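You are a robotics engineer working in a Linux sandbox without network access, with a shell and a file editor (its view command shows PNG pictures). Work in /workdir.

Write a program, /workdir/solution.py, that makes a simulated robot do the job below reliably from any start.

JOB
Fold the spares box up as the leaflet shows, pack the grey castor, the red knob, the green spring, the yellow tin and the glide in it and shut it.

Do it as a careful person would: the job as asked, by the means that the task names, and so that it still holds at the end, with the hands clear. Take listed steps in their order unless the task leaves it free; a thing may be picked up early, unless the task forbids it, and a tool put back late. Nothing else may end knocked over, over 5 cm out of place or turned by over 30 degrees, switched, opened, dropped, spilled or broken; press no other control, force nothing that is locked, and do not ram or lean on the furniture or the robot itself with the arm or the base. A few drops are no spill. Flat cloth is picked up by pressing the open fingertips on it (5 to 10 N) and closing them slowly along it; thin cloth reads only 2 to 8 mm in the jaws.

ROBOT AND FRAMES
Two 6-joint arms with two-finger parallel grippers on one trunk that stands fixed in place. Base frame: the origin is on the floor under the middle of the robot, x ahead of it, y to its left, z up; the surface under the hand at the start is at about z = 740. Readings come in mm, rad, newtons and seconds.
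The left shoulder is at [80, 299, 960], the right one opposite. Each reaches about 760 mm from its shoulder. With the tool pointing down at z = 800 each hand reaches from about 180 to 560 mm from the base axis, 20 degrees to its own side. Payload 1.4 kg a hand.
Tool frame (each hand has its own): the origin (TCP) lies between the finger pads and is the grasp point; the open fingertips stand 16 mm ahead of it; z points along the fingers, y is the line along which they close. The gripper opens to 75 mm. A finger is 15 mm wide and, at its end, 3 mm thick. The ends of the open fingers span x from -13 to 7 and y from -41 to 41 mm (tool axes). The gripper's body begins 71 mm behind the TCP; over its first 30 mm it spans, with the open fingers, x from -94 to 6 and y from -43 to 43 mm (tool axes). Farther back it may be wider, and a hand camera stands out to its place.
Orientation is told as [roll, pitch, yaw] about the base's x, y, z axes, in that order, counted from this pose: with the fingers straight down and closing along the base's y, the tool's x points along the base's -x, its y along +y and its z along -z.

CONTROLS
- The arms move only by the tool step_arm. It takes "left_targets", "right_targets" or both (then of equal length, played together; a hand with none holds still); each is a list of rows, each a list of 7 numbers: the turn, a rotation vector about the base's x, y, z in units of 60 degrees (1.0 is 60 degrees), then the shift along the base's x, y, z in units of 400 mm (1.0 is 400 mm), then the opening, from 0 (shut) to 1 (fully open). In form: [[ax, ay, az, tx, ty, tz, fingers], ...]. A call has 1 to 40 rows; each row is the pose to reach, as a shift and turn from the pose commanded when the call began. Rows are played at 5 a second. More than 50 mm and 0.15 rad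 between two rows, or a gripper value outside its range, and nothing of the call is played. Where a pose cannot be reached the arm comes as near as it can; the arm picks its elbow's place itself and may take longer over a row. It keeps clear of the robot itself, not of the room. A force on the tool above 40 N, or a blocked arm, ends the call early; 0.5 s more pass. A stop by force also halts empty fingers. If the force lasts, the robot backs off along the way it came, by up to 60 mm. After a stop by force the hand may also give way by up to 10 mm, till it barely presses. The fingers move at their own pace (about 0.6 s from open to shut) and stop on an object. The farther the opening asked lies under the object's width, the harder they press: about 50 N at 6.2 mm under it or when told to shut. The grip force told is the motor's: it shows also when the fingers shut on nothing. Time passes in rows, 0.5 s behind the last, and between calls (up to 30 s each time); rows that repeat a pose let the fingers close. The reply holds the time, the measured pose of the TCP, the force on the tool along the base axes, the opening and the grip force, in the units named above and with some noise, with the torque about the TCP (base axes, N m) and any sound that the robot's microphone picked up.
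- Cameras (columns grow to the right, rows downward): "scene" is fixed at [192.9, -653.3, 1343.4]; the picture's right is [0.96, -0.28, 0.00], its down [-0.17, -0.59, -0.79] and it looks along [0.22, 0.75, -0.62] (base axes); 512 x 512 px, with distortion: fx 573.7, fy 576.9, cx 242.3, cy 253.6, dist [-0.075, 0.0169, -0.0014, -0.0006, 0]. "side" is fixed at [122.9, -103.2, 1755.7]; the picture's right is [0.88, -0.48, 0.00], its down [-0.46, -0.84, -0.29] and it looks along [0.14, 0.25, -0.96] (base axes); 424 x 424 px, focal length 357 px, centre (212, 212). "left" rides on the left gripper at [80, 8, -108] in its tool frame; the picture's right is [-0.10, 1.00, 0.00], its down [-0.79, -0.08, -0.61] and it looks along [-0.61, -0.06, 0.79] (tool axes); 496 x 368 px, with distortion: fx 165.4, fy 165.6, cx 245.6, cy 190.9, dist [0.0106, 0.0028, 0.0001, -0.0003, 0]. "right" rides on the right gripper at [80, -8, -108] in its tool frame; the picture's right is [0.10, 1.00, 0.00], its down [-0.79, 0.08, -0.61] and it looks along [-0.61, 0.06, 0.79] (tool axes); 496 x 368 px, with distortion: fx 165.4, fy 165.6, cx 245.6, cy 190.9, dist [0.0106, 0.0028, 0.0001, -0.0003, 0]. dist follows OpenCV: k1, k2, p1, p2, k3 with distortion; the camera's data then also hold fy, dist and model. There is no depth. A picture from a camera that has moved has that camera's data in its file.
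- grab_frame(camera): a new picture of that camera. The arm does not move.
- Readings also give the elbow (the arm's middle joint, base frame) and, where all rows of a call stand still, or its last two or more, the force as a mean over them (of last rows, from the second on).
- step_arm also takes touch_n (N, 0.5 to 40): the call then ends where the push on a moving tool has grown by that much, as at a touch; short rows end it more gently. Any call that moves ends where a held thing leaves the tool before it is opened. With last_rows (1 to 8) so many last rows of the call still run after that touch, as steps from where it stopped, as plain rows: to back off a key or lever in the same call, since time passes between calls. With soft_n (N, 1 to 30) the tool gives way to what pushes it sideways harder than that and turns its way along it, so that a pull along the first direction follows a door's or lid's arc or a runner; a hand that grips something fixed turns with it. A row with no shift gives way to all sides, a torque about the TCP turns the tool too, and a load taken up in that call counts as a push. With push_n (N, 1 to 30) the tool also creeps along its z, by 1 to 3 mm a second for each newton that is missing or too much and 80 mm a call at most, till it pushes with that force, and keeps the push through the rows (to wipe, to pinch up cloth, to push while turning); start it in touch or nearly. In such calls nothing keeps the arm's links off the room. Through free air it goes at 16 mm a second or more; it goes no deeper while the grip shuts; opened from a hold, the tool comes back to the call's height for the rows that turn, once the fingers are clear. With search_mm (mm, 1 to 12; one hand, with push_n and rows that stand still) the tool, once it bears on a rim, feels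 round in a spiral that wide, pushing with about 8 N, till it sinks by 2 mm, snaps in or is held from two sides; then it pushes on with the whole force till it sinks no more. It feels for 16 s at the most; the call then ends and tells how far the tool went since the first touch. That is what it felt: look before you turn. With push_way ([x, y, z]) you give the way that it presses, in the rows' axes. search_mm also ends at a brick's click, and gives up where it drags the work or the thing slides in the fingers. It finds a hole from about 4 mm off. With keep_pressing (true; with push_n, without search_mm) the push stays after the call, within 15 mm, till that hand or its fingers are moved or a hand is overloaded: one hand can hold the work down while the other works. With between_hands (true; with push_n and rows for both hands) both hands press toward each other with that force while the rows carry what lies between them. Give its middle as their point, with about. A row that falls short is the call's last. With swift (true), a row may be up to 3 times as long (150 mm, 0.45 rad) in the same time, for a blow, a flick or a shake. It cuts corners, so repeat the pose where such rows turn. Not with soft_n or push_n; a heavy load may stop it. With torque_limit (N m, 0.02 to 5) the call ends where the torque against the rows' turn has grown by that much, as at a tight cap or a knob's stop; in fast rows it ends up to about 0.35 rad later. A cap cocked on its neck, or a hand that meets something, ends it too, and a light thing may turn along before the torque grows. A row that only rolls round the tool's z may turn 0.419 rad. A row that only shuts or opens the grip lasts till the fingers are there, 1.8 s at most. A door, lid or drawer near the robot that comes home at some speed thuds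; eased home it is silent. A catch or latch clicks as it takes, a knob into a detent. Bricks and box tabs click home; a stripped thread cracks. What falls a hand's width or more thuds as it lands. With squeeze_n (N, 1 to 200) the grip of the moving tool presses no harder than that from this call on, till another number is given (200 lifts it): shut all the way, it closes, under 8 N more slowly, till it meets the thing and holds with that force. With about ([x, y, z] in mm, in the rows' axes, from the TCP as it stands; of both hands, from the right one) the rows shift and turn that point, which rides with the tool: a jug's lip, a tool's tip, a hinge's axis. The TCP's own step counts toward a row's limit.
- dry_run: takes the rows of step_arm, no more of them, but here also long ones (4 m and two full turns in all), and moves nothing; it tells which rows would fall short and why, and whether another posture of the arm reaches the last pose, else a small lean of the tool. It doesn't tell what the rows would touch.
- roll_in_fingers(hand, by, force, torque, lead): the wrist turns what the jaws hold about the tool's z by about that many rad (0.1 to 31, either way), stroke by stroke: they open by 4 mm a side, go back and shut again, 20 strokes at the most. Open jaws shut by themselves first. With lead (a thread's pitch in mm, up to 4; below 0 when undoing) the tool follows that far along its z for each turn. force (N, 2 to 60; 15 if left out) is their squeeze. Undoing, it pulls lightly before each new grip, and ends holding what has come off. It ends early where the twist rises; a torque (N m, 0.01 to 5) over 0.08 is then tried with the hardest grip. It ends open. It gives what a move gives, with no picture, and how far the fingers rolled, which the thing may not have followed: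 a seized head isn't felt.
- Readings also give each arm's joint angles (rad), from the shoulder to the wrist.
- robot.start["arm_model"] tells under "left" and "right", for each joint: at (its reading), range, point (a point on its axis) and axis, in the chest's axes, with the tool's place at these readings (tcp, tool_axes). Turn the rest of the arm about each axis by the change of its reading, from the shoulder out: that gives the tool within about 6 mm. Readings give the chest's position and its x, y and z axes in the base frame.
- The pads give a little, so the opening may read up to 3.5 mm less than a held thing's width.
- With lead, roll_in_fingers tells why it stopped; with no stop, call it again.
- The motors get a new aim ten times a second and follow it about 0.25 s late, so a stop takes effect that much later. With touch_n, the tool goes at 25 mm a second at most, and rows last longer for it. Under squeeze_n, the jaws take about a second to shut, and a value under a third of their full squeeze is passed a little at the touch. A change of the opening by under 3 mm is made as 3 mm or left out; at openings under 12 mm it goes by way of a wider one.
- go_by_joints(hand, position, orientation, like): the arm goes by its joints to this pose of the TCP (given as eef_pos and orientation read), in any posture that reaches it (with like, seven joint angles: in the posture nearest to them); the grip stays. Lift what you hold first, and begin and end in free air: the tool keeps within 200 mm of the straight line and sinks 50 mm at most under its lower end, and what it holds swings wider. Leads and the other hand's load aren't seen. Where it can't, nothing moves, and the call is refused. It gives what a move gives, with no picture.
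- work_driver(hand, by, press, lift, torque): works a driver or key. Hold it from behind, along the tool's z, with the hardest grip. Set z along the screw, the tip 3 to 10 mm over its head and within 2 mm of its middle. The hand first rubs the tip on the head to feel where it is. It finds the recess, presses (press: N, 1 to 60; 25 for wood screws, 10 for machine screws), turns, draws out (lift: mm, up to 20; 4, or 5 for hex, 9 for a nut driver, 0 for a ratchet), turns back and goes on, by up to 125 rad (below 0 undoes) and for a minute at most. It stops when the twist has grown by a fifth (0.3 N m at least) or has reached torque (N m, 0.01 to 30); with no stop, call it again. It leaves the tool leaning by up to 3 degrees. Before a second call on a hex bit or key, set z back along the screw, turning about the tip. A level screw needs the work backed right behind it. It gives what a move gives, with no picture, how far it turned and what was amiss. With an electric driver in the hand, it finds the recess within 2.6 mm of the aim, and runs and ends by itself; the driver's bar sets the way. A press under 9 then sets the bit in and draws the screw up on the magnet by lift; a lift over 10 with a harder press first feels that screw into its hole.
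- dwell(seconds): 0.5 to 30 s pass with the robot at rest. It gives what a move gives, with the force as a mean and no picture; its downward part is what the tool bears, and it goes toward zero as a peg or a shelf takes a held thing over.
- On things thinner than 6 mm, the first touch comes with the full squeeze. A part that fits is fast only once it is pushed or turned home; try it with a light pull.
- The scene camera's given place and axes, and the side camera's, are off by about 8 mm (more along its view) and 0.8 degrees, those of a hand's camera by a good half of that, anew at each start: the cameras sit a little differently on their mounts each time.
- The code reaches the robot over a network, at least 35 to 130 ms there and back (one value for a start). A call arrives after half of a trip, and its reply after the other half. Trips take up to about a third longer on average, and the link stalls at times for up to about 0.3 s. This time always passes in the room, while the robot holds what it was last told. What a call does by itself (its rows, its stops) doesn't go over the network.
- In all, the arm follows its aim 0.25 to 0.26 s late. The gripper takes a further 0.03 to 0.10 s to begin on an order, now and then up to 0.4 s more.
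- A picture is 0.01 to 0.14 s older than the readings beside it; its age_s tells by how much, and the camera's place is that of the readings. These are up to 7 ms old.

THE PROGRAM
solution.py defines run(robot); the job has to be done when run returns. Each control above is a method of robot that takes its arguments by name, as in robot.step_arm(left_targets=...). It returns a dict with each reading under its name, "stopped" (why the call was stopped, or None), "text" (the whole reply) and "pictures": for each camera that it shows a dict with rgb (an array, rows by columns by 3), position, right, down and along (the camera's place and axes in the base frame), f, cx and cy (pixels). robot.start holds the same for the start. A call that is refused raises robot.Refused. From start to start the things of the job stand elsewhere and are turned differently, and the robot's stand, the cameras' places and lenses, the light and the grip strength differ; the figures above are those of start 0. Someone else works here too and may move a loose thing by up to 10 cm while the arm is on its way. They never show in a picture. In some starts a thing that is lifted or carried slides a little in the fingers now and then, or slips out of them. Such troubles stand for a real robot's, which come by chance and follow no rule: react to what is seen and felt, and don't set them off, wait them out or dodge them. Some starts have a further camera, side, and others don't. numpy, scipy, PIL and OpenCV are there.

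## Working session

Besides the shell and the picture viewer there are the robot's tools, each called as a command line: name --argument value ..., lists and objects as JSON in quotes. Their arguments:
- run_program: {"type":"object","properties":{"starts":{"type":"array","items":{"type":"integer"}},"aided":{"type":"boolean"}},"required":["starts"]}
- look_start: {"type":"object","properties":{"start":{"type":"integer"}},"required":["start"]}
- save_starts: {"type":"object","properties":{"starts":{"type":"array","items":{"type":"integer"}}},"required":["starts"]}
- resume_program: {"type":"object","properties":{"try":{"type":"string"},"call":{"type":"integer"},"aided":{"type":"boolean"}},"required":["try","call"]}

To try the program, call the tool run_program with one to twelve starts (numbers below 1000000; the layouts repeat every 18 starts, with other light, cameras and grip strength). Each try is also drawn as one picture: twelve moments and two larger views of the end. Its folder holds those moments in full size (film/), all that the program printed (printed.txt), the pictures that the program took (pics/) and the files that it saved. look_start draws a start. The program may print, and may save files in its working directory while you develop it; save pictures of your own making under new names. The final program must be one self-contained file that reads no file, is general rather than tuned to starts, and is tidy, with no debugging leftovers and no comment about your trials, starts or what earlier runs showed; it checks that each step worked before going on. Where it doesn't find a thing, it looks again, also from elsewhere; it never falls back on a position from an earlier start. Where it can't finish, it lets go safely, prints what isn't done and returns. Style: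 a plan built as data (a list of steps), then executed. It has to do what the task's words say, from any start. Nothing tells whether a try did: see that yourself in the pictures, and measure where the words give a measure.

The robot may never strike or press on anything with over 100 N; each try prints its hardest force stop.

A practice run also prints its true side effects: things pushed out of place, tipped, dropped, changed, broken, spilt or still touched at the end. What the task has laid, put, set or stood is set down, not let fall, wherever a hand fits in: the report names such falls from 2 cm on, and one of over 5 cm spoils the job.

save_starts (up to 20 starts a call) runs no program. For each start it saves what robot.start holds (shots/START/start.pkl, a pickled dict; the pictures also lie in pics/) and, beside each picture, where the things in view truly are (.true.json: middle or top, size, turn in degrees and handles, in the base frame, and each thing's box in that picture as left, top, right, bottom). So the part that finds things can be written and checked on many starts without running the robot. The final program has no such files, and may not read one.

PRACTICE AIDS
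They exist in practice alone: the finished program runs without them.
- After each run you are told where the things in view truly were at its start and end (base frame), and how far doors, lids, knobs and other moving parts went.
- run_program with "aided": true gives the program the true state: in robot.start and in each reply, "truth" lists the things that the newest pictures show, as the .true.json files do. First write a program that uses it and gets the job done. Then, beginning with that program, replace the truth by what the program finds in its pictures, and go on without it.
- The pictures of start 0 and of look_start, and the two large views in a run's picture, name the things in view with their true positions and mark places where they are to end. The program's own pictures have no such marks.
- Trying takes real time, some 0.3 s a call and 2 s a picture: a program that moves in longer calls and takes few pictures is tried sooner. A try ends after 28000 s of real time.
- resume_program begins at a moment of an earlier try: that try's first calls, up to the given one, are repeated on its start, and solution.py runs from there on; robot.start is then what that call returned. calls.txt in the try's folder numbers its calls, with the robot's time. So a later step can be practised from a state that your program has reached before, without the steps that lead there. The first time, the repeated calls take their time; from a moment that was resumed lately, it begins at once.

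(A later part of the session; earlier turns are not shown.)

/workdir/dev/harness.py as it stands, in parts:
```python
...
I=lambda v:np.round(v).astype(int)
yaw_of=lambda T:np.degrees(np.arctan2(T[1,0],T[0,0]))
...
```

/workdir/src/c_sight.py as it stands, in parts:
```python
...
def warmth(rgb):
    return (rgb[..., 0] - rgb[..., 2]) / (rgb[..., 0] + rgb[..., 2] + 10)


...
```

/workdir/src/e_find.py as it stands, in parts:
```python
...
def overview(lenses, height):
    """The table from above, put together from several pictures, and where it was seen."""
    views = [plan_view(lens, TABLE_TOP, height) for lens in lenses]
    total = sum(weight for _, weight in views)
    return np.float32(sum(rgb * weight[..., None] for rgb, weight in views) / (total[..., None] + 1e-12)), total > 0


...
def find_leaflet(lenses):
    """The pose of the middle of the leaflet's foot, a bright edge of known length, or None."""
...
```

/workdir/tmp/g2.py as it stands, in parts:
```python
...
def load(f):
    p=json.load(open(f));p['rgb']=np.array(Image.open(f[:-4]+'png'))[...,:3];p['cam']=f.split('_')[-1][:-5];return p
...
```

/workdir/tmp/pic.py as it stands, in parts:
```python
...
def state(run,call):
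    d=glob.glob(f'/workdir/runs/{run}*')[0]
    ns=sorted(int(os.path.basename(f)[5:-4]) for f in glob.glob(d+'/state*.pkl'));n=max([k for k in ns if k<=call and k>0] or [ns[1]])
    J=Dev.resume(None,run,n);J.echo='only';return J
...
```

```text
truly, at the start (base frame, mm): spares box middle [434.0, -121.0, 741.0], turned -15.0 degrees; grey castor middle [300.0, -350.0, 760.0], turned -85.0 degrees; spares box inside top [434.0, -119.0, 743.0], turned -15.0 degrees; red knob middle [593.0, -403.0, 756.0], turned 113.0 degrees; green spring middle [312.0, -456.0, 753.0], turned -137.0 degrees; yellow tin middle [345.0, 323.0, 751.0], turned -83.0 degrees; glide middle [546.0, 264.0, 760.0], turned -96.0 degrees; spares box inner wall middle [392.0, -278.0, 741.0], turned to -0.0 degrees (shut 90.0, open 0.0); spares box wall top middle [399.0, -250.0, 741.0], turned to -0.0 degrees (shut 90.0, open 0.0); spares box front wall middle [407.0, -221.0, 741.0], turned to -0.0 degrees (shut 90.0, open 0.0); grey castor wheels middle [277.0, -352.0, 760.0], turned to -0.0 degrees (shut 0.0, open 360.0); spares box left front ear middle [288.0, -189.0, 741.0], turned to -0.0 degrees (shut 90.0, open 0.0); spares box right front ear middle [526.0, -252.0, 741.0], turned to -0.0 degrees (shut 90.0, open 0.0); spares box left side middle [315.0, -89.0, 741.0], turned to 0.0 degrees (shut 90.0, open 0.0); spares box right side middle [553.0, -153.0, 741.0], turned to 0.0 degrees (shut 90.0, open 0.0); spares box back wall middle [460.0, -21.0, 741.0], turned to -0.0 degrees (shut 90.0, open 0.0)
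truly, at the end (base frame, mm): spares box middle [381.0, 3.0, 741.0], turned -3.0 degrees; spares box wall top middle [377.0, -70.0, 795.0], turned to 89.8 degrees (shut 90.0, open 0.0); spares box front wall middle [377.0, -74.0, 768.0], turned to 89.5 degrees (shut 90.0, open 0.0); spares box back wall middle [386.0, 79.0, 768.0], turned to 90.3 degrees (shut 90.0, open 0.0); spares box lid flap middle [378.0, -63.0, 787.0], turned to 95.0 degrees (shut 90.0, open 0.0); spares box left lid wing middle [289.0, 8.0, 782.0], turned to 88.0 degrees (shut 90.0, open 0.0); spares box lid middle [382.0, 8.0, 802.0], turned to 83.8 degrees (shut 90.0, open 0.0); spares box left side middle [285.0, 8.0, 768.0], turned to 89.6 degrees (shut 90.0, open 0.0)
truly, parts that move: spares box inner wall turns from 90 (shut) to 0 (open) degrees: -0 at the start, -0.6 to 108.7 on the way, 89.3 at the end; spares box wall top turns from 90 (shut) to 0 (open) degrees: -0 at the start, -0 to 98 on the way, 89.8 at the end; spares box front wall turns from 90 (shut) to 0 (open) degrees: -0 at the start, -0.1 to 90.5 on the way, 89.5 at the end; grey castor wheels turns from 0 (shut) to 360 (open) degrees: -0 at the start, -0 to 178.1 on the way, 178.1 at the end; spares box left front ear turns from 90 (shut) to 0 (open) degrees: -0 at the start, -77.3 to 162.3 on the way, 89.6 at the end; spares box right front ear turns from 90 (shut) to 0 (open) degrees: -0 at the start, -29.4 to 157 on the way, 89.6 at the end; spares box left side turns from 90 (shut) to 0 (open) degrees: 0 at the start, 0 to 160.9 on the way, 89.6 at the end; spares box right side turns from 90 (shut) to 0 (open) degrees: 0 at the start, 0 to 147.4 on the way, 89.2 at the end
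failed at 5 fold the wings up
failed at 13 shut the lid

start 74: the program ran to its end; ended at 1473 s after 766 calls; force stops 0; side effects: none; picture: runs/072_start74/film.png
truly, at the start (base frame, mm): spares box middle [325.0, -40.0, 741.0], turned -9.0 degrees; grey castor middle [250.0, -300.0, 760.0], turned -85.0 degrees; spares box inside top [326.0, -38.0, 743.0], turned -9.0 degrees; red knob middle [572.0, -263.0, 756.0], turned 151.0 degrees; green spring middle [371.0, -361.0, 753.0], turned -121.0 degrees; yellow tin middle [385.0, 403.0, 751.0], turned -176.0 degrees; glide middle [449.0, 325.0, 760.0], turned -148.0 degrees; grey castor wheels middle [227.0, -302.0, 760.0], turned to -0.0 degrees (shut 0.0, open 360.0); spares box lid flap middle [370.0, 252.0, 741.0], turned to 0.0 degrees (shut 90.0, open 0.0); spares box left lid wing middle [245.0, 179.0, 741.0], turned to 0.0 degrees (shut 90.0, open 0.0); spares box lid middle [356.0, 159.0, 741.0], turned to 0.0 degrees (shut 90.0, open 0.0); spares box inner wall middle [301.0, -200.0, 741.0], turned to -0.0 degrees (shut 90.0, open 0.0); spares box wall top middle [306.0, -171.0, 741.0], turned to -0.0 degrees (shut 90.0, open 0.0); spares box right lid wing middle [467.0, 146.0, 741.0], turned to 0.0 degrees (shut 90.0, open 0.0)
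truly, at the end (base frame, mm): spares box inside top [397.0, -69.0, 743.0], turned 0.0 degrees; spares box wall top middle [397.0, -144.0, 794.0], turned to 90.6 degrees (shut 90.0, open 0.0); spares box front wall middle [397.0, -148.0, 768.0], turned to 89.5 degrees (shut 90.0, open 0.0); spares box inner wall middle [397.0, -141.0, 768.0], turned to 88.6 degrees (shut 90.0, open 0.0); spares box left side middle [300.0, -71.0, 768.0], turned to 90.2 degrees (shut 90.0, open 0.0); spares box left lid wing middle [305.0, -66.0, 771.0], turned to 90.0 degrees (shut 90.0, open 0.0); spares box lid middle [397.0, -64.0, 791.0], turned to 94.9 degrees (shut 90.0, open 0.0); spares box right side middle [493.0, -71.0, 768.0], turned to 89.7 degrees (shut 90.0, open 0.0); spares box right lid wing middle [489.0, -66.0, 771.0], turned to 89.4 degrees (shut 90.0, open 0.0); spares box left back ear middle [330.0, 3.0, 768.0], turned to 89.5 degrees (shut 90.0, open 0.0); spares box back wall middle [397.0, 7.0, 768.0], turned to 87.8 degrees (shut 90.0, open 0.0)
truly, parts that move: grey castor wheels turns from 0 (shut) to 360 (open) degrees: -0 at the start, -0.5 to 0.1 on the way, -0.2 at the end; spares box lid flap turns from 90 (shut) to 0 (open) degrees: 0 at the start, 0 to 133.9 on the way, 84.9 at the end; spares box left lid wing turns from 90 (shut) to 0 (open) degrees: 0 at the start, 0 to 172 on the way, 90 at the end; spares box lid turns from 90 (shut) to 0 (open) degrees: 0 at the start, -0.9 to 94.9 on the way, 94.9 at the end; spares box inner wall turns from 90 (shut) to 0 (open) degrees: -0 at the start, -0.3 to 109.9 on the way, 88.6 at the end; spares box wall top turns from 90 (shut) to 0 (open) degrees: -0 at the start, -0 to 98.1 on the way, 90.6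 at the end; spares box right lid wing turns from 90 (shut) to 0 (open) degrees: 0 at the start, 0 to 170.8 on the way, 89.4 at the end; spares box left back ear turns from 90 (shut) to 0 (open) degrees: 0 at the start, -40.7 to 162.4 on the way, 89.5 at the end

start 86: the program ran to its end; ended at 1597 s after 826 calls; force stops 0; side effects: none; picture: runs/072_start86/film.png
truly, at the start (base frame, mm): spares box middle [268.0, 21.0, 741.0], turned -162.0 degrees; grey castor middle [250.0, -400.0, 760.0], turned -85.0 degrees; spares box inside top [269.0, 20.0, 743.0], turned -162.0 degrees; red knob middle [434.0, -331.0, 756.0], turned -102.0 degrees; green spring middle [317.0, -380.0, 753.0], turned -16.0 degrees; yellow tin middle [531.0, 150.0, 751.0], turned -129.0 degrees; glide middle [439.0, 222.0, 760.0], turned -160.0 degrees; spares box lid flap middle [360.0, -259.0, 741.0], turned to 0.0 degrees (shut 90.0, open 0.0); spares box lid middle [331.0, -170.0, 741.0], turned to 0.0 degrees (shut 90.0, open 0.0); spares box right lid wing middle [225.0, -208.0, 741.0], turned to 0.0 degrees (shut 90.0, open 0.0); grey castor wheels middle [227.0, -402.0, 760.0], turned to -0.0 degrees (shut 0.0, open 360.0); spares box left lid wing middle [438.0, -138.0, 741.0], turned to 0.0 degrees (shut 90.0, open 0.0); spares box back wall middle [300.0, -77.0, 741.0], turned to -0.0 degrees (shut 90.0, open 0.0); spares box right back ear middle [183.0, -114.0, 741.0], turned to 0.0 degrees (shut 90.0, open 0.0); spares box left front ear middle [353.0, 157.0, 741.0], turned to -0.0 degrees (shut 90.0, open 0.0); spares box left back ear middle [417.0, -38.0, 741.0], turned to 0.0 degrees (shut 90.0, open 0.0)
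truly, at the end (base frame, mm): spares box middle [397.0, 42.0, 741.0], turned -179.0 degrees; spares box inside top [397.0, 41.0, 743.0], turned -179.0 degrees; spares box wall top middle [396.0, 116.0, 795.0], turned to 89.7 degrees (shut 90.0, open 0.0); spares box front wall middle [395.0, 119.0, 768.0], turned to 89.5 degrees (shut 90.0, open 0.0); spares box inner wall middle [396.0, 112.0, 768.0], turned to 89.6 degrees (shut 90.0, open 0.0); spares box lid flap middle [396.0, 107.0, 766.0], turned to 84.9 degrees (shut 90.0, open 0.0); spares box right side middle [301.0, 41.0, 768.0], turned to 91.3 degrees (shut 90.0, open 0.0); spares box right lid wing middle [305.0, 36.0, 771.0], turned to 89.4 degrees (shut 90.0, open 0.0); spares box lid middle [397.0, 35.0, 791.0], turned to 94.9 degrees (shut 90.0, open 0.0); spares box back wall middle [398.0, -35.0, 768.0], turned to 87.8 degrees (shut 90.0, open 0.0); leaflet middle [627.0, -127.0, 873.0], turned -89.0 degrees; spares box left side middle [493.0, 44.0, 768.0], turned to 89.7 degrees (shut 90.0, open 0.0); spares box left lid wing middle [489.0, 39.0, 771.0], turned to 88.1 degrees (shut 90.0, open 0.0)
truly, parts that move: spares box lid flap turns from 90 (shut) to 0 (open) degrees: 0 at the start, 0 to 126.9 on the way, 84.9 at the end; spares box lid turns from 90 (shut) to 0 (open) degrees: 0 at the start, -0.6 to 94.9 on the way, 94.9 at the end; spares box right lid wing turns from 90 (shut) to 0 (open) degrees: 0 at the start, 0 to 172 on the way, 89.4 at the end; grey castor wheels turns from 0 (shut) to 360 (open) degrees: -0 at the start, -0.5 to 1.5 on the way, 1.5 at the end; spares box left lid wing turns from 90 (shut) to 0 (open) degrees: 0 at the start, 0 to 171.4 on the way, 88.1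 at the end; spares box back wall turns from 90 (shut) to 0 (open) degrees: -0 at the start, -0.8 to 90.5 on the way, 87.8 at the end; spares box right back ear turns from 90 (shut) to 0 (open) degrees: 0 at the start, -78.8 to 162.9 on the way, 89.5 at the end; spares box left front ear turns from 90 (shut) to 0 (open) degrees: -0 at the start, -77 to 159.9 on the way, 89.6 at the end

start 79: the program ran to its end; ended at 1543 s after 773 calls; force stops 0; side effects: none; picture: runs/072_start79/film.png
truly, at the start (base frame, mm): spares box middle [409.0, -158.0, 741.0], turned -7.0 degrees; grey castor middle [300.0, -400.0, 760.0], turned -85.0 degrees; spares box inside top [409.0, -156.0, 743.0], turned -7.0 degrees; red knob middle [562.0, -416.0, 756.0], turned -128.0 degrees; green spring middle [490.0, -424.0, 753.0], turned 130.0 degrees; yellow tin middle [308.0, 204.0, 751.0], turned 78.0 degrees; glide middle [447.0, 243.0, 760.0], turned 64.0 degrees; spares box left back ear middle [299.0, -42.0, 741.0], turned to 0.0 degrees (shut 90.0, open 0.0); spares box left lid wing middle [322.0, 58.0, 741.0], turned to 0.0 degrees (shut 90.0, open 0.0); spares box left side middle [287.0, -143.0, 741.0], turned to 0.0 degrees (shut 90.0, open 0.0); spares box back wall middle [422.0, -56.0, 741.0], turned to -0.0 degrees (shut 90.0, open 0.0); spares box wall top middle [393.0, -290.0, 741.0], turned to -0.0 degrees (shut 90.0, open 0.0); spares box front wall middle [397.0, -261.0, 741.0], turned to -0.0 degrees (shut 90.0, open 0.0); spares box inner wall middle [390.0, -319.0, 741.0], turned to -0.0 degrees (shut 90.0, open 0.0); spares box left front ear middle [275.0, -245.0, 741.0], turned to -0.0 degrees (shut 90.0, open 0.0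); spares box lid middle [433.0, 42.0, 741.0], turned to 0.0 degrees (shut 90.0, open 0.0)
truly, at the end (base frame, mm): spares box middle [399.0, -31.0, 741.0], turned 8.0 degrees; spares box inside top [399.0, -29.0, 743.0], turned 8.0 degrees; spares box wall top middle [409.0, -104.0, 794.0], turned to 90.6 degrees (shut 90.0, open 0.0); spares box front wall middle [409.0, -107.0, 768.0], turned to 89.5 degrees (shut 90.0, open 0.0); spares box inner wall middle [408.0, -100.0, 768.0], turned to 88.7 degrees (shut 90.0, open 0.0); spares box left side middle [303.0, -45.0, 768.0], turned to 90.2 degrees (shut 90.0, open 0.0); spares box left lid wing middle [307.0, -39.0, 771.0], turned to 90.3 degrees (shut 90.0, open 0.0); spares box back wall middle [388.0, 46.0, 768.0], turned to 87.8 degrees (shut 90.0, open 0.0); spares box left back ear middle [322.0, 32.0, 768.0], turned to 89.5 degrees (shut 90.0, open 0.0); spares box lid middle [398.0, -24.0, 791.0], turned to 94.9 degrees (shut 90.0, open 0.0)
truly, parts that move: spares box left back ear turns from 90 (shut) to 0 (open) degrees: 0 at the start, -78.2 to 162.3 on the way, 89.5 at the end; spares box left lid wing turns from 90 (shut) to 0 (open) degrees: 0 at the start, 0 to 172 on the way, 90.3 at the end; spares box left side turns from 90 (shut) to 0 (open) degrees: 0 at the start, 0 to 161.2 on the way, 90.2 at the end; spares box back wall turns from 90 (shut) to 0 (open) degrees: -0 at the start, -4.1 to 90.5 on the way, 87.8 at the end; spares box wall top turns from 90 (shut) to 0 (open) degrees: -0 at the start, -0 to 98 on the way, 90.6 at the end; spares box front wall turns from 90 (shut) to 0 (open) degrees: -0 at the start, -0.1 to 90.5 on the way, 89.5 at the end; spares box inner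 wall turns from 90 (shut) to 0 (open) degrees: -0 at the start, -0.1 to 109.7 on the way, 88.7 at the end; spares box left front ear turns from 90 (shut) to 0 (open) degrees: -0 at the start, -78.2 to 163 on the way, 89.6 at the end

start 85: the program ran to its end; ended at 1506 s after 796 calls; force stops 0; side effects: none; picture: runs/072_start85/film.png
truly, at the start (base frame, mm): spares box middle [447.0, -7.0, 741.0], turned -8.0 degrees; grey castor middle [350.0, -300.0, 760.0], turned -85.0 degrees; spares box inside top [447.0, -6.0, 743.0], turned -8.0 degrees; red knob middle [505.0, -276.0, 756.0], turned -177.0 degrees; green spring middle [330.0, -375.0, 753.0], turned -130.0 degrees; yellow tin middle [299.0, 302.0, 751.0], turned 9.0 degrees; glide middle [272.0, 389.0, 760.0], turned 79.0 degrees; spares box left back ear middle [340.0, 112.0, 741.0], turned to 0.0 degrees (shut 90.0, open 0.0); spares box left side middle [325.0, 11.0, 741.0], turned to 0.0 degrees (shut 90.0, open 0.0); spares box left lid wing middle [366.0, 211.0, 741.0], turned to 0.0 degrees (shut 90.0, open 0.0); spares box back wall middle [462.0, 95.0, 741.0], turned to -0.0 degrees (shut 90.0, open 0.0); spares box left front ear middle [310.0, -91.0, 741.0], turned to -0.0 degrees (shut 90.0, open 0.0); spares box lid middle [477.0, 192.0, 741.0], turned to 0.0 degrees (shut 90.0, open 0.0); spares box inner wall middle [423.0, -168.0, 741.0], turned to -0.0 degrees (shut 90.0, open 0.0); grey castor wheels middle [327.0, -302.0, 760.0], turned to -0.0 degrees (shut 0.0, open 360.0); spares box wall top middle [427.0, -139.0, 741.0], turned to -0.0 degrees (shut 90.0, open 0.0)
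truly, at the end (base frame, mm): spares box middle [402.0, -26.0, 741.0], turned 7.0 degrees; spares box inside top [401.0, -24.0, 743.0], turned 7.0 degrees; spares box wall top middle [411.0, -99.0, 795.0], turned to 89.8 degrees (shut 90.0, open 0.0); spares box front wall middle [411.0, -102.0, 768.0], turned to 89.5 degrees (shut 90.0, open 0.0); spares box inner wall middle [410.0, -95.0, 768.0], turned to 89.5 degrees (shut 90.0, open 0.0); spares box lid flap middle [410.0, -90.0, 766.0], turned to 84.9 degrees (shut 90.0, open 0.0); spares box left side middle [306.0, -38.0, 768.0], turned to 89.8 degrees (shut 90.0, open 0.0); spares box left lid wing middle [313.0, -32.0, 771.0], turned to 99.3 degrees (shut 90.0, open 0.0); spares box left back ear middle [326.0, 39.0, 768.0], turned to 89.5 degrees (shut 90.0, open 0.0); spares box back wall middle [392.0, 51.0, 768.0], turned to 87.8 degrees (shut 90.0, open 0.0); spares box lid middle [401.0, -19.0, 791.0], turned to 94.8 degrees (shut 90.0, open 0.0)
truly, parts that move: spares box left back ear turns from 90 (shut) to 0 (open) degrees: 0 at the start, -77.9 to 162.3 on the way, 89.5 at the end; spares box left side turns from 90 (shut) to 0 (open) degrees: 0 at the start, 0 to 161 on the way, 89.8 at the end; spares box left lid wing turns from 90 (shut) to 0 (open) degrees: 0 at the start, 0 to 172 on the way, 99.3 at the end; spares box back wall turns from 90 (shut) to 0 (open) degrees: -0 at the start, -1 to 90.5 on the way, 87.8 at the end; spares box left front ear turns from 90 (shut) to 0 (open) degrees: -0 at the start, -77.9 to 162.3 on the way, 89.6 at the end; spares box lid turns from 90 (shut) to 0 (open) degrees: 0 at the start, -0.4 to 94.9 on the way, 94.8 at the end; spares box inner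 wall turns from 90 (shut) to 0 (open) degrees: -0 at the start, -0.3 to 110.2 on the way, 89.5 at the end; grey castor wheels turns from 0 (shut) to 360 (open) degrees: -0 at the start, -0.2 to 0.7 on the way, -0.2 at the end

start 78: the program ran to its end; ended at 1568 s after 804 calls; force stops 0; side effects: none; picture: runs/072_start78/film.png
truly, at the start (base frame, mm): spares box middle [499.0, -163.0, 741.0], turned -2.0 degrees; grey castor middle [400.0, -400.0, 760.0], turned -85.0 degrees; spares box inside top [499.0, -161.0, 743.0], turned -2.0 degrees; red knob middle [696.0, -206.0, 756.0], turned 164.0 degrees; green spring middle [550.0, -446.0, 753.0], turned -159.0 degrees; yellow tin middle [391.0, 208.0, 751.0], turned -20.0 degrees; glide middle [525.0, 245.0, 760.0], turned -133.0 degrees; spares box left front ear middle [373.0, -261.0, 741.0], turned to -0.0 degrees (shut 90.0, open 0.0); spares box left side middle [376.0, -159.0, 741.0], turned to 0.0 degrees (shut 90.0, open 0.0); spares box left lid wing middle [393.0, 45.0, 741.0], turned to 0.0 degrees (shut 90.0, open 0.0); spares box left back ear middle [379.0, -56.0, 741.0], turned to 0.0 degrees (shut 90.0, open 0.0); grey castor wheels middle [377.0, -402.0, 760.0], turned to -0.0 degrees (shut 0.0, open 360.0); spares box front wall middle [496.0, -266.0, 741.0], turned to -0.0 degrees (shut 90.0, open 0.0); spares box wall top middle [495.0, -296.0, 741.0], turned to -0.0 degrees (shut 90.0, open 0.0); spares box inner wall middle [494.0, -325.0, 741.0], turned to -0.0 degrees (shut 90.0, open 0.0); spares box lid middle [505.0, 39.0, 741.0], turned to 0.0 degrees (shut 90.0, open 0.0)
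truly, at the end (base frame, mm): spares box inside top [400.0, -22.0, 743.0], turned 7.0 degrees; spares box wall top middle [409.0, -97.0, 795.0], turned to 89.8 degrees (shut 90.0, open 0.0); spares box front wall middle [410.0, -100.0, 768.0], turned to 89.5 degrees (shut 90.0, open 0.0); spares box inner wall middle [409.0, -93.0, 768.0], turned to 89.4 degrees (shut 90.0, open 0.0); spares box left side middle [304.0, -36.0, 768.0], turned to 89.8 degrees (shut 90.0, open 0.0); spares box left back ear middle [324.0, 41.0, 768.0], turned to 89.5 degrees (shut 90.0, open 0.0); spares box back wall middle [391.0, 53.0, 768.0], turned to 87.8 degrees (shut 90.0, open 0.0); spares box left lid wing middle [308.0, -31.0, 771.0], turned to 89.1 degrees (shut 90.0, open 0.0); spares box lid middle [399.0, -17.0, 791.0], turned to 94.9 degrees (shut 90.0, open 0.0)
truly, parts that move: spares box left front ear turns from 90 (shut) to 0 (open) degrees: -0 at the start, -74 to 162.1 on the way, 90 at the end; spares box left side turns from 90 (shut) to 0 (open) degrees: 0 at the start, 0 to 159.8 on the way, 89.8 at the end; spares box left lid wing turns from 90 (shut) to 0 (open) degrees: 0 at the start, 0 to 172 on the way, 89.1 at the end; spares box left back ear turns from 90 (shut) to 0 (open) degrees: 0 at the start, -74 to 162.6 on the way, 89.5 at the end; grey castor wheels turns from 0 (shut) to 360 (open) degrees: -0 at the start, -1.1 to 0.1 on the way, -1 at the end; spares box front wall turns from 90 (shut) to 0 (open) degrees: -0 at the start, -0.1 to 90.5 on the way, 89.5 at the end; spares box wall top turns from 90 (shut) to 0 (open) degrees: -0 at the start, -0 to 97.9 on the way, 89.8 at the end; spares box inner wall turns from 90 (shut) to 0 (open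) degrees: -0 at the start, -0.9 to 109.5 on the way, 89.4 at the end
```

```bash
cd /workdir; for r in runs/072_*; do echo "## $r $(tail -1 $r/log.txt | cut -c1-60)"; grep -E "TROUBLE|CRASH|FAILED|!!" $r/log.txt | grep -v click | cut -c1-170 | head -12; done
```

```text
## runs/072_start72 773 END t=1510 real=2744 cpu=141 0 0 None back=88 front=90 i
401 !! stopped in row 5 (left hand): the force on the tool passed its limit at 40 N (the readings ('left', array([0, 1, 2]), [0.15, 0.39, 0.0, 2.38, 0.35, 1.56, 1.59])
401 TROUBLE a move was cut short: stopped in row 5 (left hand): the force on the t ['stand_up:52', 'crack:70', 'play:78']
## runs/072_start74 766 END t=1473 real=2706 cpu=163 397 -71 0.0 back=88 front=9
## runs/072_start76 825 END t=1645 real=2993 cpu=207 399 -26 8.0 back=88 front=9
280 TROUBLE no room for the hands ['turn_ears_in:82', 'turn_ear:87', 'turn_ear:221', 'begin:78', 'chosen:42']
370 !! stopped in row 4 (left hand): the force on the tool passed its limit at 40 N (the readings ('left', array([0, 0, 2]), [0.18, 0.34, 0.0, 2.48, 0.3, 1.6, 1.68])
370 TROUBLE a move was cut short: stopped in row 4 (left hand): the force on the t ['stand_up:52', 'crack:70', 'play:78']
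600 !! stopped in row 3 (right hand): the held thing left the tool; the commanded pose is now the ('left', array([ 0, -1,  1]), [-0.38, 0.07, 0.0, 1.9, 1.16, 1.62, -0.11]
600 TROUBLE a move was cut short: stopped in row 3 (right hand): the held thing le ['put_in:132', 'pack:413', 'carry:346', 'bear:365', 'play:78']
## runs/072_start77 981 END t=1984 real=3582 cpu=246 394 -72 1.0 back=88 front=9
424 !! stopped in row 7 (left hand): the force on the tool passed its limit at 40 N (the readings ('left', array([1, 0, 0]), [0.72, 0.21, 0.0, 2.7, -0.09, 1.45, -0.85])
424 TROUBLE a move was cut short: stopped in row 7 (left hand): the force on the t ['stand_up:54', 'fold_over:181', 'slip_under:160', 'play:78']
634 TROUBLE the yellow tin is not where it was ['put_in:132', 'pack:420', 'set_aside:67', 'set_aside:385', 'carry:330']
663 TROUBLE the yellow tin is not where it was ['put_in:132', 'pack:413', 'carry:330', 'sight:73', 'sight:320']
692 TROUBLE the yellow tin is not where it was ['put_in:132', 'pack:413', 'carry:330', 'sight:73', 'sight:320']
721 TROUBLE the yellow tin is not where it was ['put_in:132', 'pack:413', 'carry:330', 'sight:73', 'sight:320']
750 TROUBLE the yellow tin is not where it was ['put_in:132', 'pack:413', 'carry:330', 'sight:73', 'sight:320']
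779 TROUBLE the yellow tin is not where it was ['put_in:132', 'pack:413', 'carry:330', 'sight:73', 'sight:320']
808 TROUBLE the yellow tin is not where it was ['put_in:132', 'pack:413', 'carry:330', 'sight:73', 'sight:320']
834 FAILED
841 !! stopped in row 5 (left hand): the held thing left the tool; the commanded pose is now the  ('left', array([ 0,  0, -1]), [-0.13, 0.22, 0.0, 2.49, 0.51, 1.24, -1.5]
## runs/072_start78 804 END t=1568 real=2863 cpu=160 0 0 None back=88 front=90 i
80 !! None ['left hand out of reach, approached as far as the arm can: row 12 (row 12: the arm would meet the other arm; short by 12.0 mm and 0.0 rad)']
## runs/072_start79 773 END t=1543 real=2734 cpu=140 399 -31 8.0 back=88 front=9
547 !! stopped in row 6 (right hand): the held thing left the tool; the commanded pose is now the ('left', array([ 0, -1, -1]), [-0.36, 0.1, 0.0, 1.85, 1.21, 1.62, -0.13]
548 TROUBLE the grey castor is not in the fingers ['put_in:132', 'pack:413', 'carry:344', 'bear:366', 'check_load:89']
## runs/072_start80 753 END t=1511 real=2858 cpu=147 0 0 None back=88 front=90 i
## runs/072_start83 820 END t=1687 real=3058 cpu=159 0 0 None back=88 front=90 i
259 !! stopped in row 9 (left hand): the force on the tool passed its limit at 40 N (the readings ('left', array([0, 0, 2]), [0.55, 0.54, 0.0, 2.16, 0.13, 1.23, -1.52])
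259 TROUBLE a move was cut short: stopped in row 9 (left hand): the force on the t ['turn_ears_in:82', 'turn_ear:87', 'turn_ear:230', 'play:78']
## runs/072_start84 974 END t=2104 real=3644 cpu=233 0 0 None back=90 front=90 L
88 !! stopped in row 1 (left hand): the held thing left the tool; the commanded pose is now the  ('left', array([ 0,  0, -1]), [0.02, 1.0, 0.0, 1.14, 1.0, 1.66, 1.76])
186 !! stopped in row 9 (right hand): the force on the tool passed its limit at 40 N (the reading ('right', array([ 1, -1,  0]), [0.35, 0.75, 0.0, 1.97, 0.18, 1.08, 1.39]
186 TROUBLE a move was cut short: stopped in row 9 (right hand): the force on the  ['turn_ears_in:82', 'turn_ear:87', 'turn_ear:230', 'play:78']
303 !! stopped in row 4 (right hand): the held thing left the tool; the commanded pose is now the ('left', array([0, 0, 0]), [0.42, 0.86, 0.0, 1.7, 0.39, 1.04, 1.2]) ('ri
337 !! stopped in row 12 (left hand): the force on the tool passed its limit at 56 N (the reading ('left', array([-6,  1,  4]), [0.19, 1.09, 0.0, 1.29, 1.55, 1.47, 1.58])
337 TROUBLE a move was cut short: stopped in row 12 (left hand): the force on the  ['stand_up:52', 'crack:76', 'play:78']
369 !! stopped in row 12 (left hand): the force on the tool passed its limit at 40 N (the reading ('left', array([0, 0, 3]), [0.4, 0.57, 0.0, 2.58, -0.92, 1.84, -1.34])
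369 TROUBLE a move was cut short: stopped in row 12 (left hand): the force on the  ['stand_up:52', 'crack:76', 'play:78']
389 !! stopped in row 7 (left hand): the force on the tool passed its limit at 45 N (the readings ('left', array([-1,  0,  2]), [0.08, 0.49, 0.0, 2.3, -0.12, 1.53, 1.59])
389 TROUBLE a move was cut short: stopped in row 7 (left hand): the force on the t ['stand_up:52', 'crack:76', 'play:78']
397 !! None ["left hand out of reach, approached as far as the arm can: row 19 (row 19: the arm would meet the robot's body; short by 9.0 mm and 0.122 rad)"]
432 TROUBLE no hand can carry the yellow tin there ['stand_up:46', 'pick:61', 'pick:233', 'make_room:58', 'make_room:220']
## runs/072_start85 796 END t=1506 real=2780 cpu=132 402 -26 7.0 back=88 front=9
## runs/072_start86 826 END t=1597 real=3027 cpu=149 0 0 None back=88 front=90 i
## runs/072_start87 220 END t=519 real=793 cpu=69 399 23 -6.0 Lside~=2
86 TROUBLE no room for the hands ['stand_up:52', 'crack:62', 'begin:78', 'chosen:42']
100 TROUBLE no room for the hands ['stand_up:52', 'crack:62', 'begin:78', 'chosen:42']
114 TROUBLE no room for the hands ['stand_up:52', 'crack:62', 'begin:78', 'chosen:42']
128 TROUBLE no room for the hands ['stand_up:52', 'crack:62', 'begin:78', 'chosen:42']
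142 TROUBLE no room for the hands ['stand_up:52', 'crack:62', 'begin:78', 'chosen:42']
156 TROUBLE no room for the hands ['stand_up:52', 'crack:62', 'begin:78', 'chosen:42']
170 TROUBLE no room for the hands ['stand_up:52', 'crack:62', 'begin:78', 'chosen:42']
184 TROUBLE no room for the hands ['stand_up:52', 'crack:62', 'begin:78', 'chosen:42']
198 TROUBLE no room for the hands ['stand_up:52', 'crack:62', 'begin:78', 'chosen:42']
212 FAILED
```

```bash
cd /workdir; cut -c1-190 runs/072_start87/log.txt | head -120
```

```text
0 ===== 0 find the blank and the spares t=0 real=0
12   fit True [3, 4, 7, 8, 11, 12] 0.89 d [-20.1   8.4   0.6]
12 grey castor [ 327 -256]/10 true [ 327 -252  760]/5 tilt 90
12 red knob [ 559 -191]/0 true [ 559 -187  756]/-10 tilt 0
12 green spring [ 476 -325]/110 true [ 476 -321  753]/124 tilt 90
12 yellow tin [600 284]/0 true [597 285 751]/251 tilt 0
12 glide [474 454]/0 true [469 457 760]/63 tilt 0
12 ===== 1 fold the side walls up t=23 real=57
12 room 3 412,16,-3:7.5 412,16,-3:7.5* 412,16,-3:7.5*** 3s
12 pick right side 412,16,-3:7.5 412,16,-3:7.5* 412,16,-3:7.5*** 3s
12 choose cracking 3.69 right [-61.3   1.   24.   37. ] None 0.1s
15   fit True [15] 0.94 d [0.2 0.2 0.1]
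16 touch [ 78 -60   5] plan [ 80 -61   3] w74.8 [ 0  0 -8] F [  1   1 -10] 
17 gripped [ 84 -56   6] plan [ 80 -61   3] w61.9 [ -4   0 -18] F [ -3   2 -16] 
19   view right 7 [  80 -160  136] 0 0.1s
22   view left 27 [  0  80 136] -90 0.2s
24   fit True [21, 24] 0.97 d [-2.9  2.2 -0.6]
24 B 409 19 -3.9 Rside=7
26 T 406 20 -4.0 Rside=8
26 room 3 409,19,-4:7.5 409,19,-4:7.5* 409,19,-4:7.5*** 12s
26 pick right side 409,19,-4:7.5 409,19,-4:7.5* 409,19,-4:7.5*** 14s
26 choose cracking 4.0 right [-61.3   1.   24.   37. ] None 0.2s
29   fit True [29] 0.95 d [-0.6  0.1  0.1]
30 touch [ 79 -60   5] plan [ 80 -61   3] w74.8 [ 0  0 -8] F [  4   3 -11] 
31 gripped [ 83 -57   4] plan [ 80 -61   3] w63.6 [ -4   0 -18] F [ -5   3 -17] 
33   view right 6 [  80 -160  136] 0 0.2s
36   view left 26 [  0 160 136] -90 0.4s
38   fit True [35, 38] 0.85 d [-3.8  3.4 -1.2]
38 B 405 22 -5.1 Rfe=-4 Rside=10
40 T 400 23 -5.0 Rside=18
40 room 3 405,22,-5:5.2 405,22,-5:5.2* 405,22,-5:5.2**** 9s
40 pick right side 405,22,-5:5.2 405,22,-5:5.2* 405,22,-5:5.2**** 10s
40 choose folding_over 5.3 right [-61.3 -60.    0.   20. ] [  5.  30. -90. -20. -28.] 0.3s
42   fit True [42] 0.81 d [-0.2  0.1 -0.2]
43 hold [ 2 30  5] plan [ 5 30  6] w0.0 [  0   0 -11] F [  1  -1 -12] 
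46   fit True [46] 0.88 d [ 0.1  0.2 -0.2]
47 landed [164 -59   4] plan [163 -61   0] w0.0 [ 0  0 -3] F [-2  0 -3] 
49 #skimmed [154 -60   5] plan [156 -61   6] w0.0 [-3  0  0] F [-8 -1  0] 400 23 -5.0 Rside=18
50    12 s1.0 [156. -61.   4.] [153 -60   4] plan [156 -61   4] w0.0 [-1  0  0] F [2 2 1] 
51    27 s1.0 [152. -61.  18.] [148 -60  16] plan [149 -60  17] w0.0 [-6  0  2] F [-7  1  1] 
52    39 s1.0 [146. -61.  27.] [142 -60  24] plan [141 -60  28] w0.0 [-6  0  2] F [-5  2  3] 
53    50 s1.0 [139. -61.  35.] [135 -60  30] plan [133 -60  34] w0.0 [-6  0  2] F [-10  -1   3] 
54    61 s1.0 [131. -61.  41.] [128 -61  36] plan [125 -60  39] w0.0 [-5  0  2] F [-9  0  2] 
55    63 s0.8 [129. -61.  42.] [126 -61  36] plan [121 -61  40] w0.0 [-4  0  1] F [-3  0  1] 
56    67 s1.1 [126. -61.  43.] [123 -61  37] plan [121 -61  40] w0.0 [-5  0  2] F [-1  3  1] 
57    69 s1.3 [124. -61.  44.] [122 -61  38] plan [121 -61  40] w0.0 [-7  0  3] F [-5  1  1] 
59 *driven [122 -61  38] plan [121 -61  40] w0.0 [-7  0  3] F [-5  1  1] 400 23 -5.0 Rside=69
59   drive 12 -> 69 of 70 10 calls
60    31 s1.0 [150. -61.  16.] [146 -61  14] plan [150 -61  16] w0.0 [-3  0  1] F [-7  0  1] 
61    51 s1.0 [138. -61.  30.] [133 -62  25] plan [138 -61  26] w0.0 [-6  0  2] F [1 3 0] 
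62    66 s0.8 [126. -61.  38.] [124 -61  32] plan [123 -62  34] w0.0 [-4  0  1] F [-9 -1  2] 
63    78 s0.8 [116. -61.  41.] [114 -61  35] plan [111 -61  38] w0.0 [-4  0  1] F [-8 -1  1] 
64    94 s0.8 [101. -61.  43.] [100 -62  37] plan [101 -61  41] w0.0 [-4  0  1] F [-4  0  1] 
65    104 s0.8 [ 93. -61.  43.] [ 93 -61  37] plan [ 89 -61  42] w0.0 [-4  0  1] F [-6  1  2] 
66    113 s0.8 [ 86. -61.  42.] [ 87 -61  37] plan [ 81 -61  40] w0.0 [-5 -1  1] F [-8 -1  2] 
67    126 s0.8 [ 76. -61.  38.] [ 78 -61  34] plan [ 75 -61  37] w0.0 [-5 -1  1] F [-8 -1  0] 
68    139 s0.8 [ 68. -61.  31.] [ 70 -60  29] plan [ 67 -61  30] w0.0 [-9 -1 -4] F [-8  0 -6] 
69    144 s0.8 [ 65. -61.  28.] [ 68 -59  26] plan [ 62 -61  24] w0.0 [-9 -1 -7] F [ -9   2 -11] 
70    145 s0.9 [ 64. -61.  28.] [ 68 -59  26] plan [ 63 -61  24] w0.0 [-8 -1 -8] F [ -5   2 -10] 
71    147 s1.2 [ 63. -61.  26.] [ 67 -59  24] plan [ 64 -60  24] w0.0 [-8 -1 -9] F [ -1   5 -12] 
72    148 s1.5 [ 63. -61.  26.] [ 66 -59  24] plan [ 64 -60  24] w0.0 [ -7  -1 -10] F [ -5   3 -14] 
73    148 s1.8 [ 63. -61.  26.] [ 66 -59  23] plan [ 64 -60  23] w0.0 [ -7  -1 -11] F [ -4   4 -15] 
75 *driven [ 66 -59  23] plan [ 64 -60  23] w0.0 [ -7  -1 -11] F [ -4   4 -15] 399 23 -6.0 Rbe=-28 Rfe=-28 Rside=147
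75   drive 31 -> 148 of 152 16 calls
78   view right 7 [  80 -160  206] 135 0.1s
82   view left 25 [ 80 240 136] -45 0.1s
84   fit True [81, 84] 0.94 d [-2.7  0.3 -0.2]
84 B 402 23 -5.6 Rbe=-11 Rfe=-11 Rside=86
86 T 399 23 -6.0 Lside~=2 Rbe=-11 Rside=84
86 room 3 402,23,-6:inf 402,23,-6:inf* 402,23,-6:inf**** 3s
86 pick left side 402,23,-6:inf 402,23,-6:inf* 402,23,-6:inf**** 3s
86 choose cracking inf 0.0s
86 TROUBLE no room for the hands ['stand_up:52', 'crack:62', 'begin:78', 'chosen:42']
93   view left 24 [ 80  80 136] -90 0.1s
96   view right 8 [  80 -160  136] 45 0.0s
98   fit True [95, 98] 0.98 d [ 0.2 -0.9  0. ]
98 B 402 22 -5.6 Rbe=-11 Rfe=-11 Rside=85
100 T 399 23 -6.0 Lside~=2 Rfe=-11 Rside=84
100 room 3 402,22,-6:inf 402,22,-6:inf* 402,22,-6:inf**** 2s
100 pick left side 402,22,-6:inf 402,22,-6:inf* 402,22,-6:inf**** 2s
100 choose cracking inf 0.0s
100 TROUBLE no room for the hands ['stand_up:52', 'crack:62', 'begin:78', 'chosen:42']
107   view left 24 [ 80 160 136] -90 0.1s
110   view right 7 [  80 -160  136] 90 0.0s
112   fit True [109, 112] 0.97 d [0.7 0.4 0. ]
112 B 403 22 -5.6 Rbe=-11 Rfe=-11 Rside=86
114 T 399 23 -6.0 Lside~=2 Rfe=-11 Rside=84
114 room 3 403,22,-6:inf 403,22,-6:inf* 403,22,-6:inf**** 2s
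114 pick left side 403,22,-6:inf 403,22,-6:inf* 403,22,-6:inf**** 2s
114 choose cracking inf 0.0s
114 TROUBLE no room for the hands ['stand_up:52', 'crack:62', 'begin:78', 'chosen:42']
121   view right 6 [ 80 -80 136] 135 0.0s
124   view left 24 [ 80 160 136] -90 0.1s
126   fit True [123, 126] 0.98 d [-0.3 -0.1 -0. ]
126 B 402 22 -5.6 Rbe=-11 Rfe=-11 Rside=86
128 T 399 23 -6.0 Lside~=2 Rbe=-11 Rside=84
128 room 3 402,22,-6:inf 402,22,-6:inf* 402,22,-6:inf**** 2s
128 pick left side 402,22,-6:inf 402,22,-6:inf* 402,22,-6:inf**** 2s
128 choose cracking inf 0.0s
128 TROUBLE no room for the hands ['stand_up:52', 'crack:62', 'begin:78', 'chosen:42']
135   view right 6 [ 80 -80 136] 135 0.0s
138   view left 22 [ 80  80 136] -90 0.1s
140   fit True [137, 140] 0.98 d [-0.2 -0.6  0. ]
140 B 402 22 -5.6 Rbe=-11 Rfe=-11 Rside=85
142 T 399 23 -6.0 Lside~=2 Rbe=-11 Rfe=-11 Rside=84
142 room 3 402,22,-6:inf 402,22,-6:inf* 402,22,-6:inf**** 2s
142 pick left side 402,22,-6:inf 402,22,-6:inf* 402,22,-6:inf**** 2s
142 choose cracking inf 0.0s
142 TROUBLE no room for the hands ['stand_up:52', 'crack:62', 'begin:78', 'chosen:42']
149   view left 21 [  0 320 136] -45 0.1s
152   view right 6 [ 80 -80 136] 135 0.0s
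154   fit True [151, 154] 0.98 d [-0.4  0.8  0.1]
154 B 402 22 -5.6 Rbe=-11 Rfe=-11 Rside=85
156 T 399 23 -6.0 Rbe=-11 Rfe=-11 Rside=84
156 room 3 402,22,-6:inf 402,22,-6:inf* 402,22,-6:inf**** 2s
156 pick left side 402,22,-6:inf 402,22,-6:inf* 402,22,-6:inf**** 2s
156 choose cracking inf 0.0s
156 TROUBLE no room for the hands ['stand_up:52', 'crack:62', 'begin:78', 'chosen:42']
163   view left 21 [  0 320 136] -45 0.1s
166   view right 5 [  80 -160  136] 135 0.0s
```

```bash
cd /workdir/tmp; export OMP_NUM_THREADS=1 OPENBLAS_NUM_THREADS=1; cat > h1.py <<'E'
from pic import *
W=pickle.load(open('/workdir/tmp/worlds.pkl','rb'))
for d in sorted(glob.glob('/workdir/runs/072_*')):
    run=d.split('/')[-1];w=W[int(d.split('start')[1])%18]
    J=state(run,1);L=find_leaflet(J.first_lenses)
    print(run,I(L[:2,3]),round(yaw_of(L)),'true',I(w['leaflet'][:2,3]),round(yaw_of(w['leaflet'])))
J=state('072_start87',1)
rgb,seen=overview(J.first_lenses,0)
im=np.clip(rgb[::-1,::-1,::-1],0,255).astype('u1').copy()
cv2.imwrite('m.jpg',cv2.resize(im,None,fx=1.6,fy=1.6))
E
python3 h1.py
```

```text
072_start72 [596 116] 0 true [595 113] 0
072_start74 [560 104] -8 true [558  96] -8
072_start76 [660 -64] 2 true [659 -66] 2
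072_start77 [572 120] 8 true [570 121] 8
072_start78 [ 756 -164] 0 true [ 755 -164] 0
072_start79 [628  12] -2 true [627  12] -2
072_start80 [668  48] 14 true [668  47] 15
072_start83 [600  56] -2 true [600  51] -3
072_start84 [ 624 -120] -7 true [ 625 -110] -7
072_start85 [624 220] 2 true [625 154] 3
072_start86 [ 532 -128] 1 true [ 533 -131] 0
072_start87 [128  88] 1 true [632  19] 0
```

View /workdir/tmp/m.jpg

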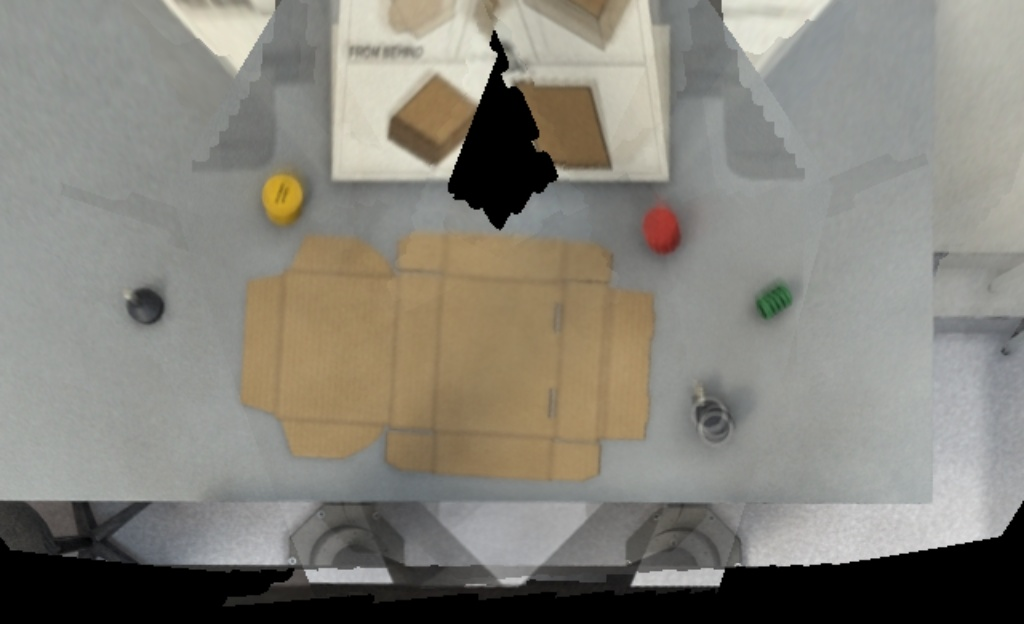

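```bash
cd /workdir/tmp; export OMP_NUM_THREADS=1 OPENBLAS_NUM_THREADS=1; cat > h2.py <<'E'
from pic import *
ims=[]
for run in sys.argv[1:]:
    J=state(run,1)
    rgb,seen=overview(J.first_lenses,0)
    light = cv2.blur(rgb[..., 1] + rgb[..., 2] / 2, (3, 3))
    step = np.roll(light, -2, 0) / (np.roll(light, 2, 0) + 1)
    ev = np.clip((step - 1.15) / 0.2, 0, 1) * np.roll(seen & (warmth(rgb) < 0.14), 3, 0)
    a=np.clip(rgb[::-1,::-1,::-1],0,255).astype('u1')[:200];b=np.repeat((ev[::-1,::-1,None]*255).astype('u1'),3,2)[:200]
    ims.append(np.hstack([a,b]))
cv2.imwrite('m.jpg',np.vstack(ims))
E
python3 h2.py 072_start85 072_start84 072_start87 072_start74
```

```text
(no output)
```

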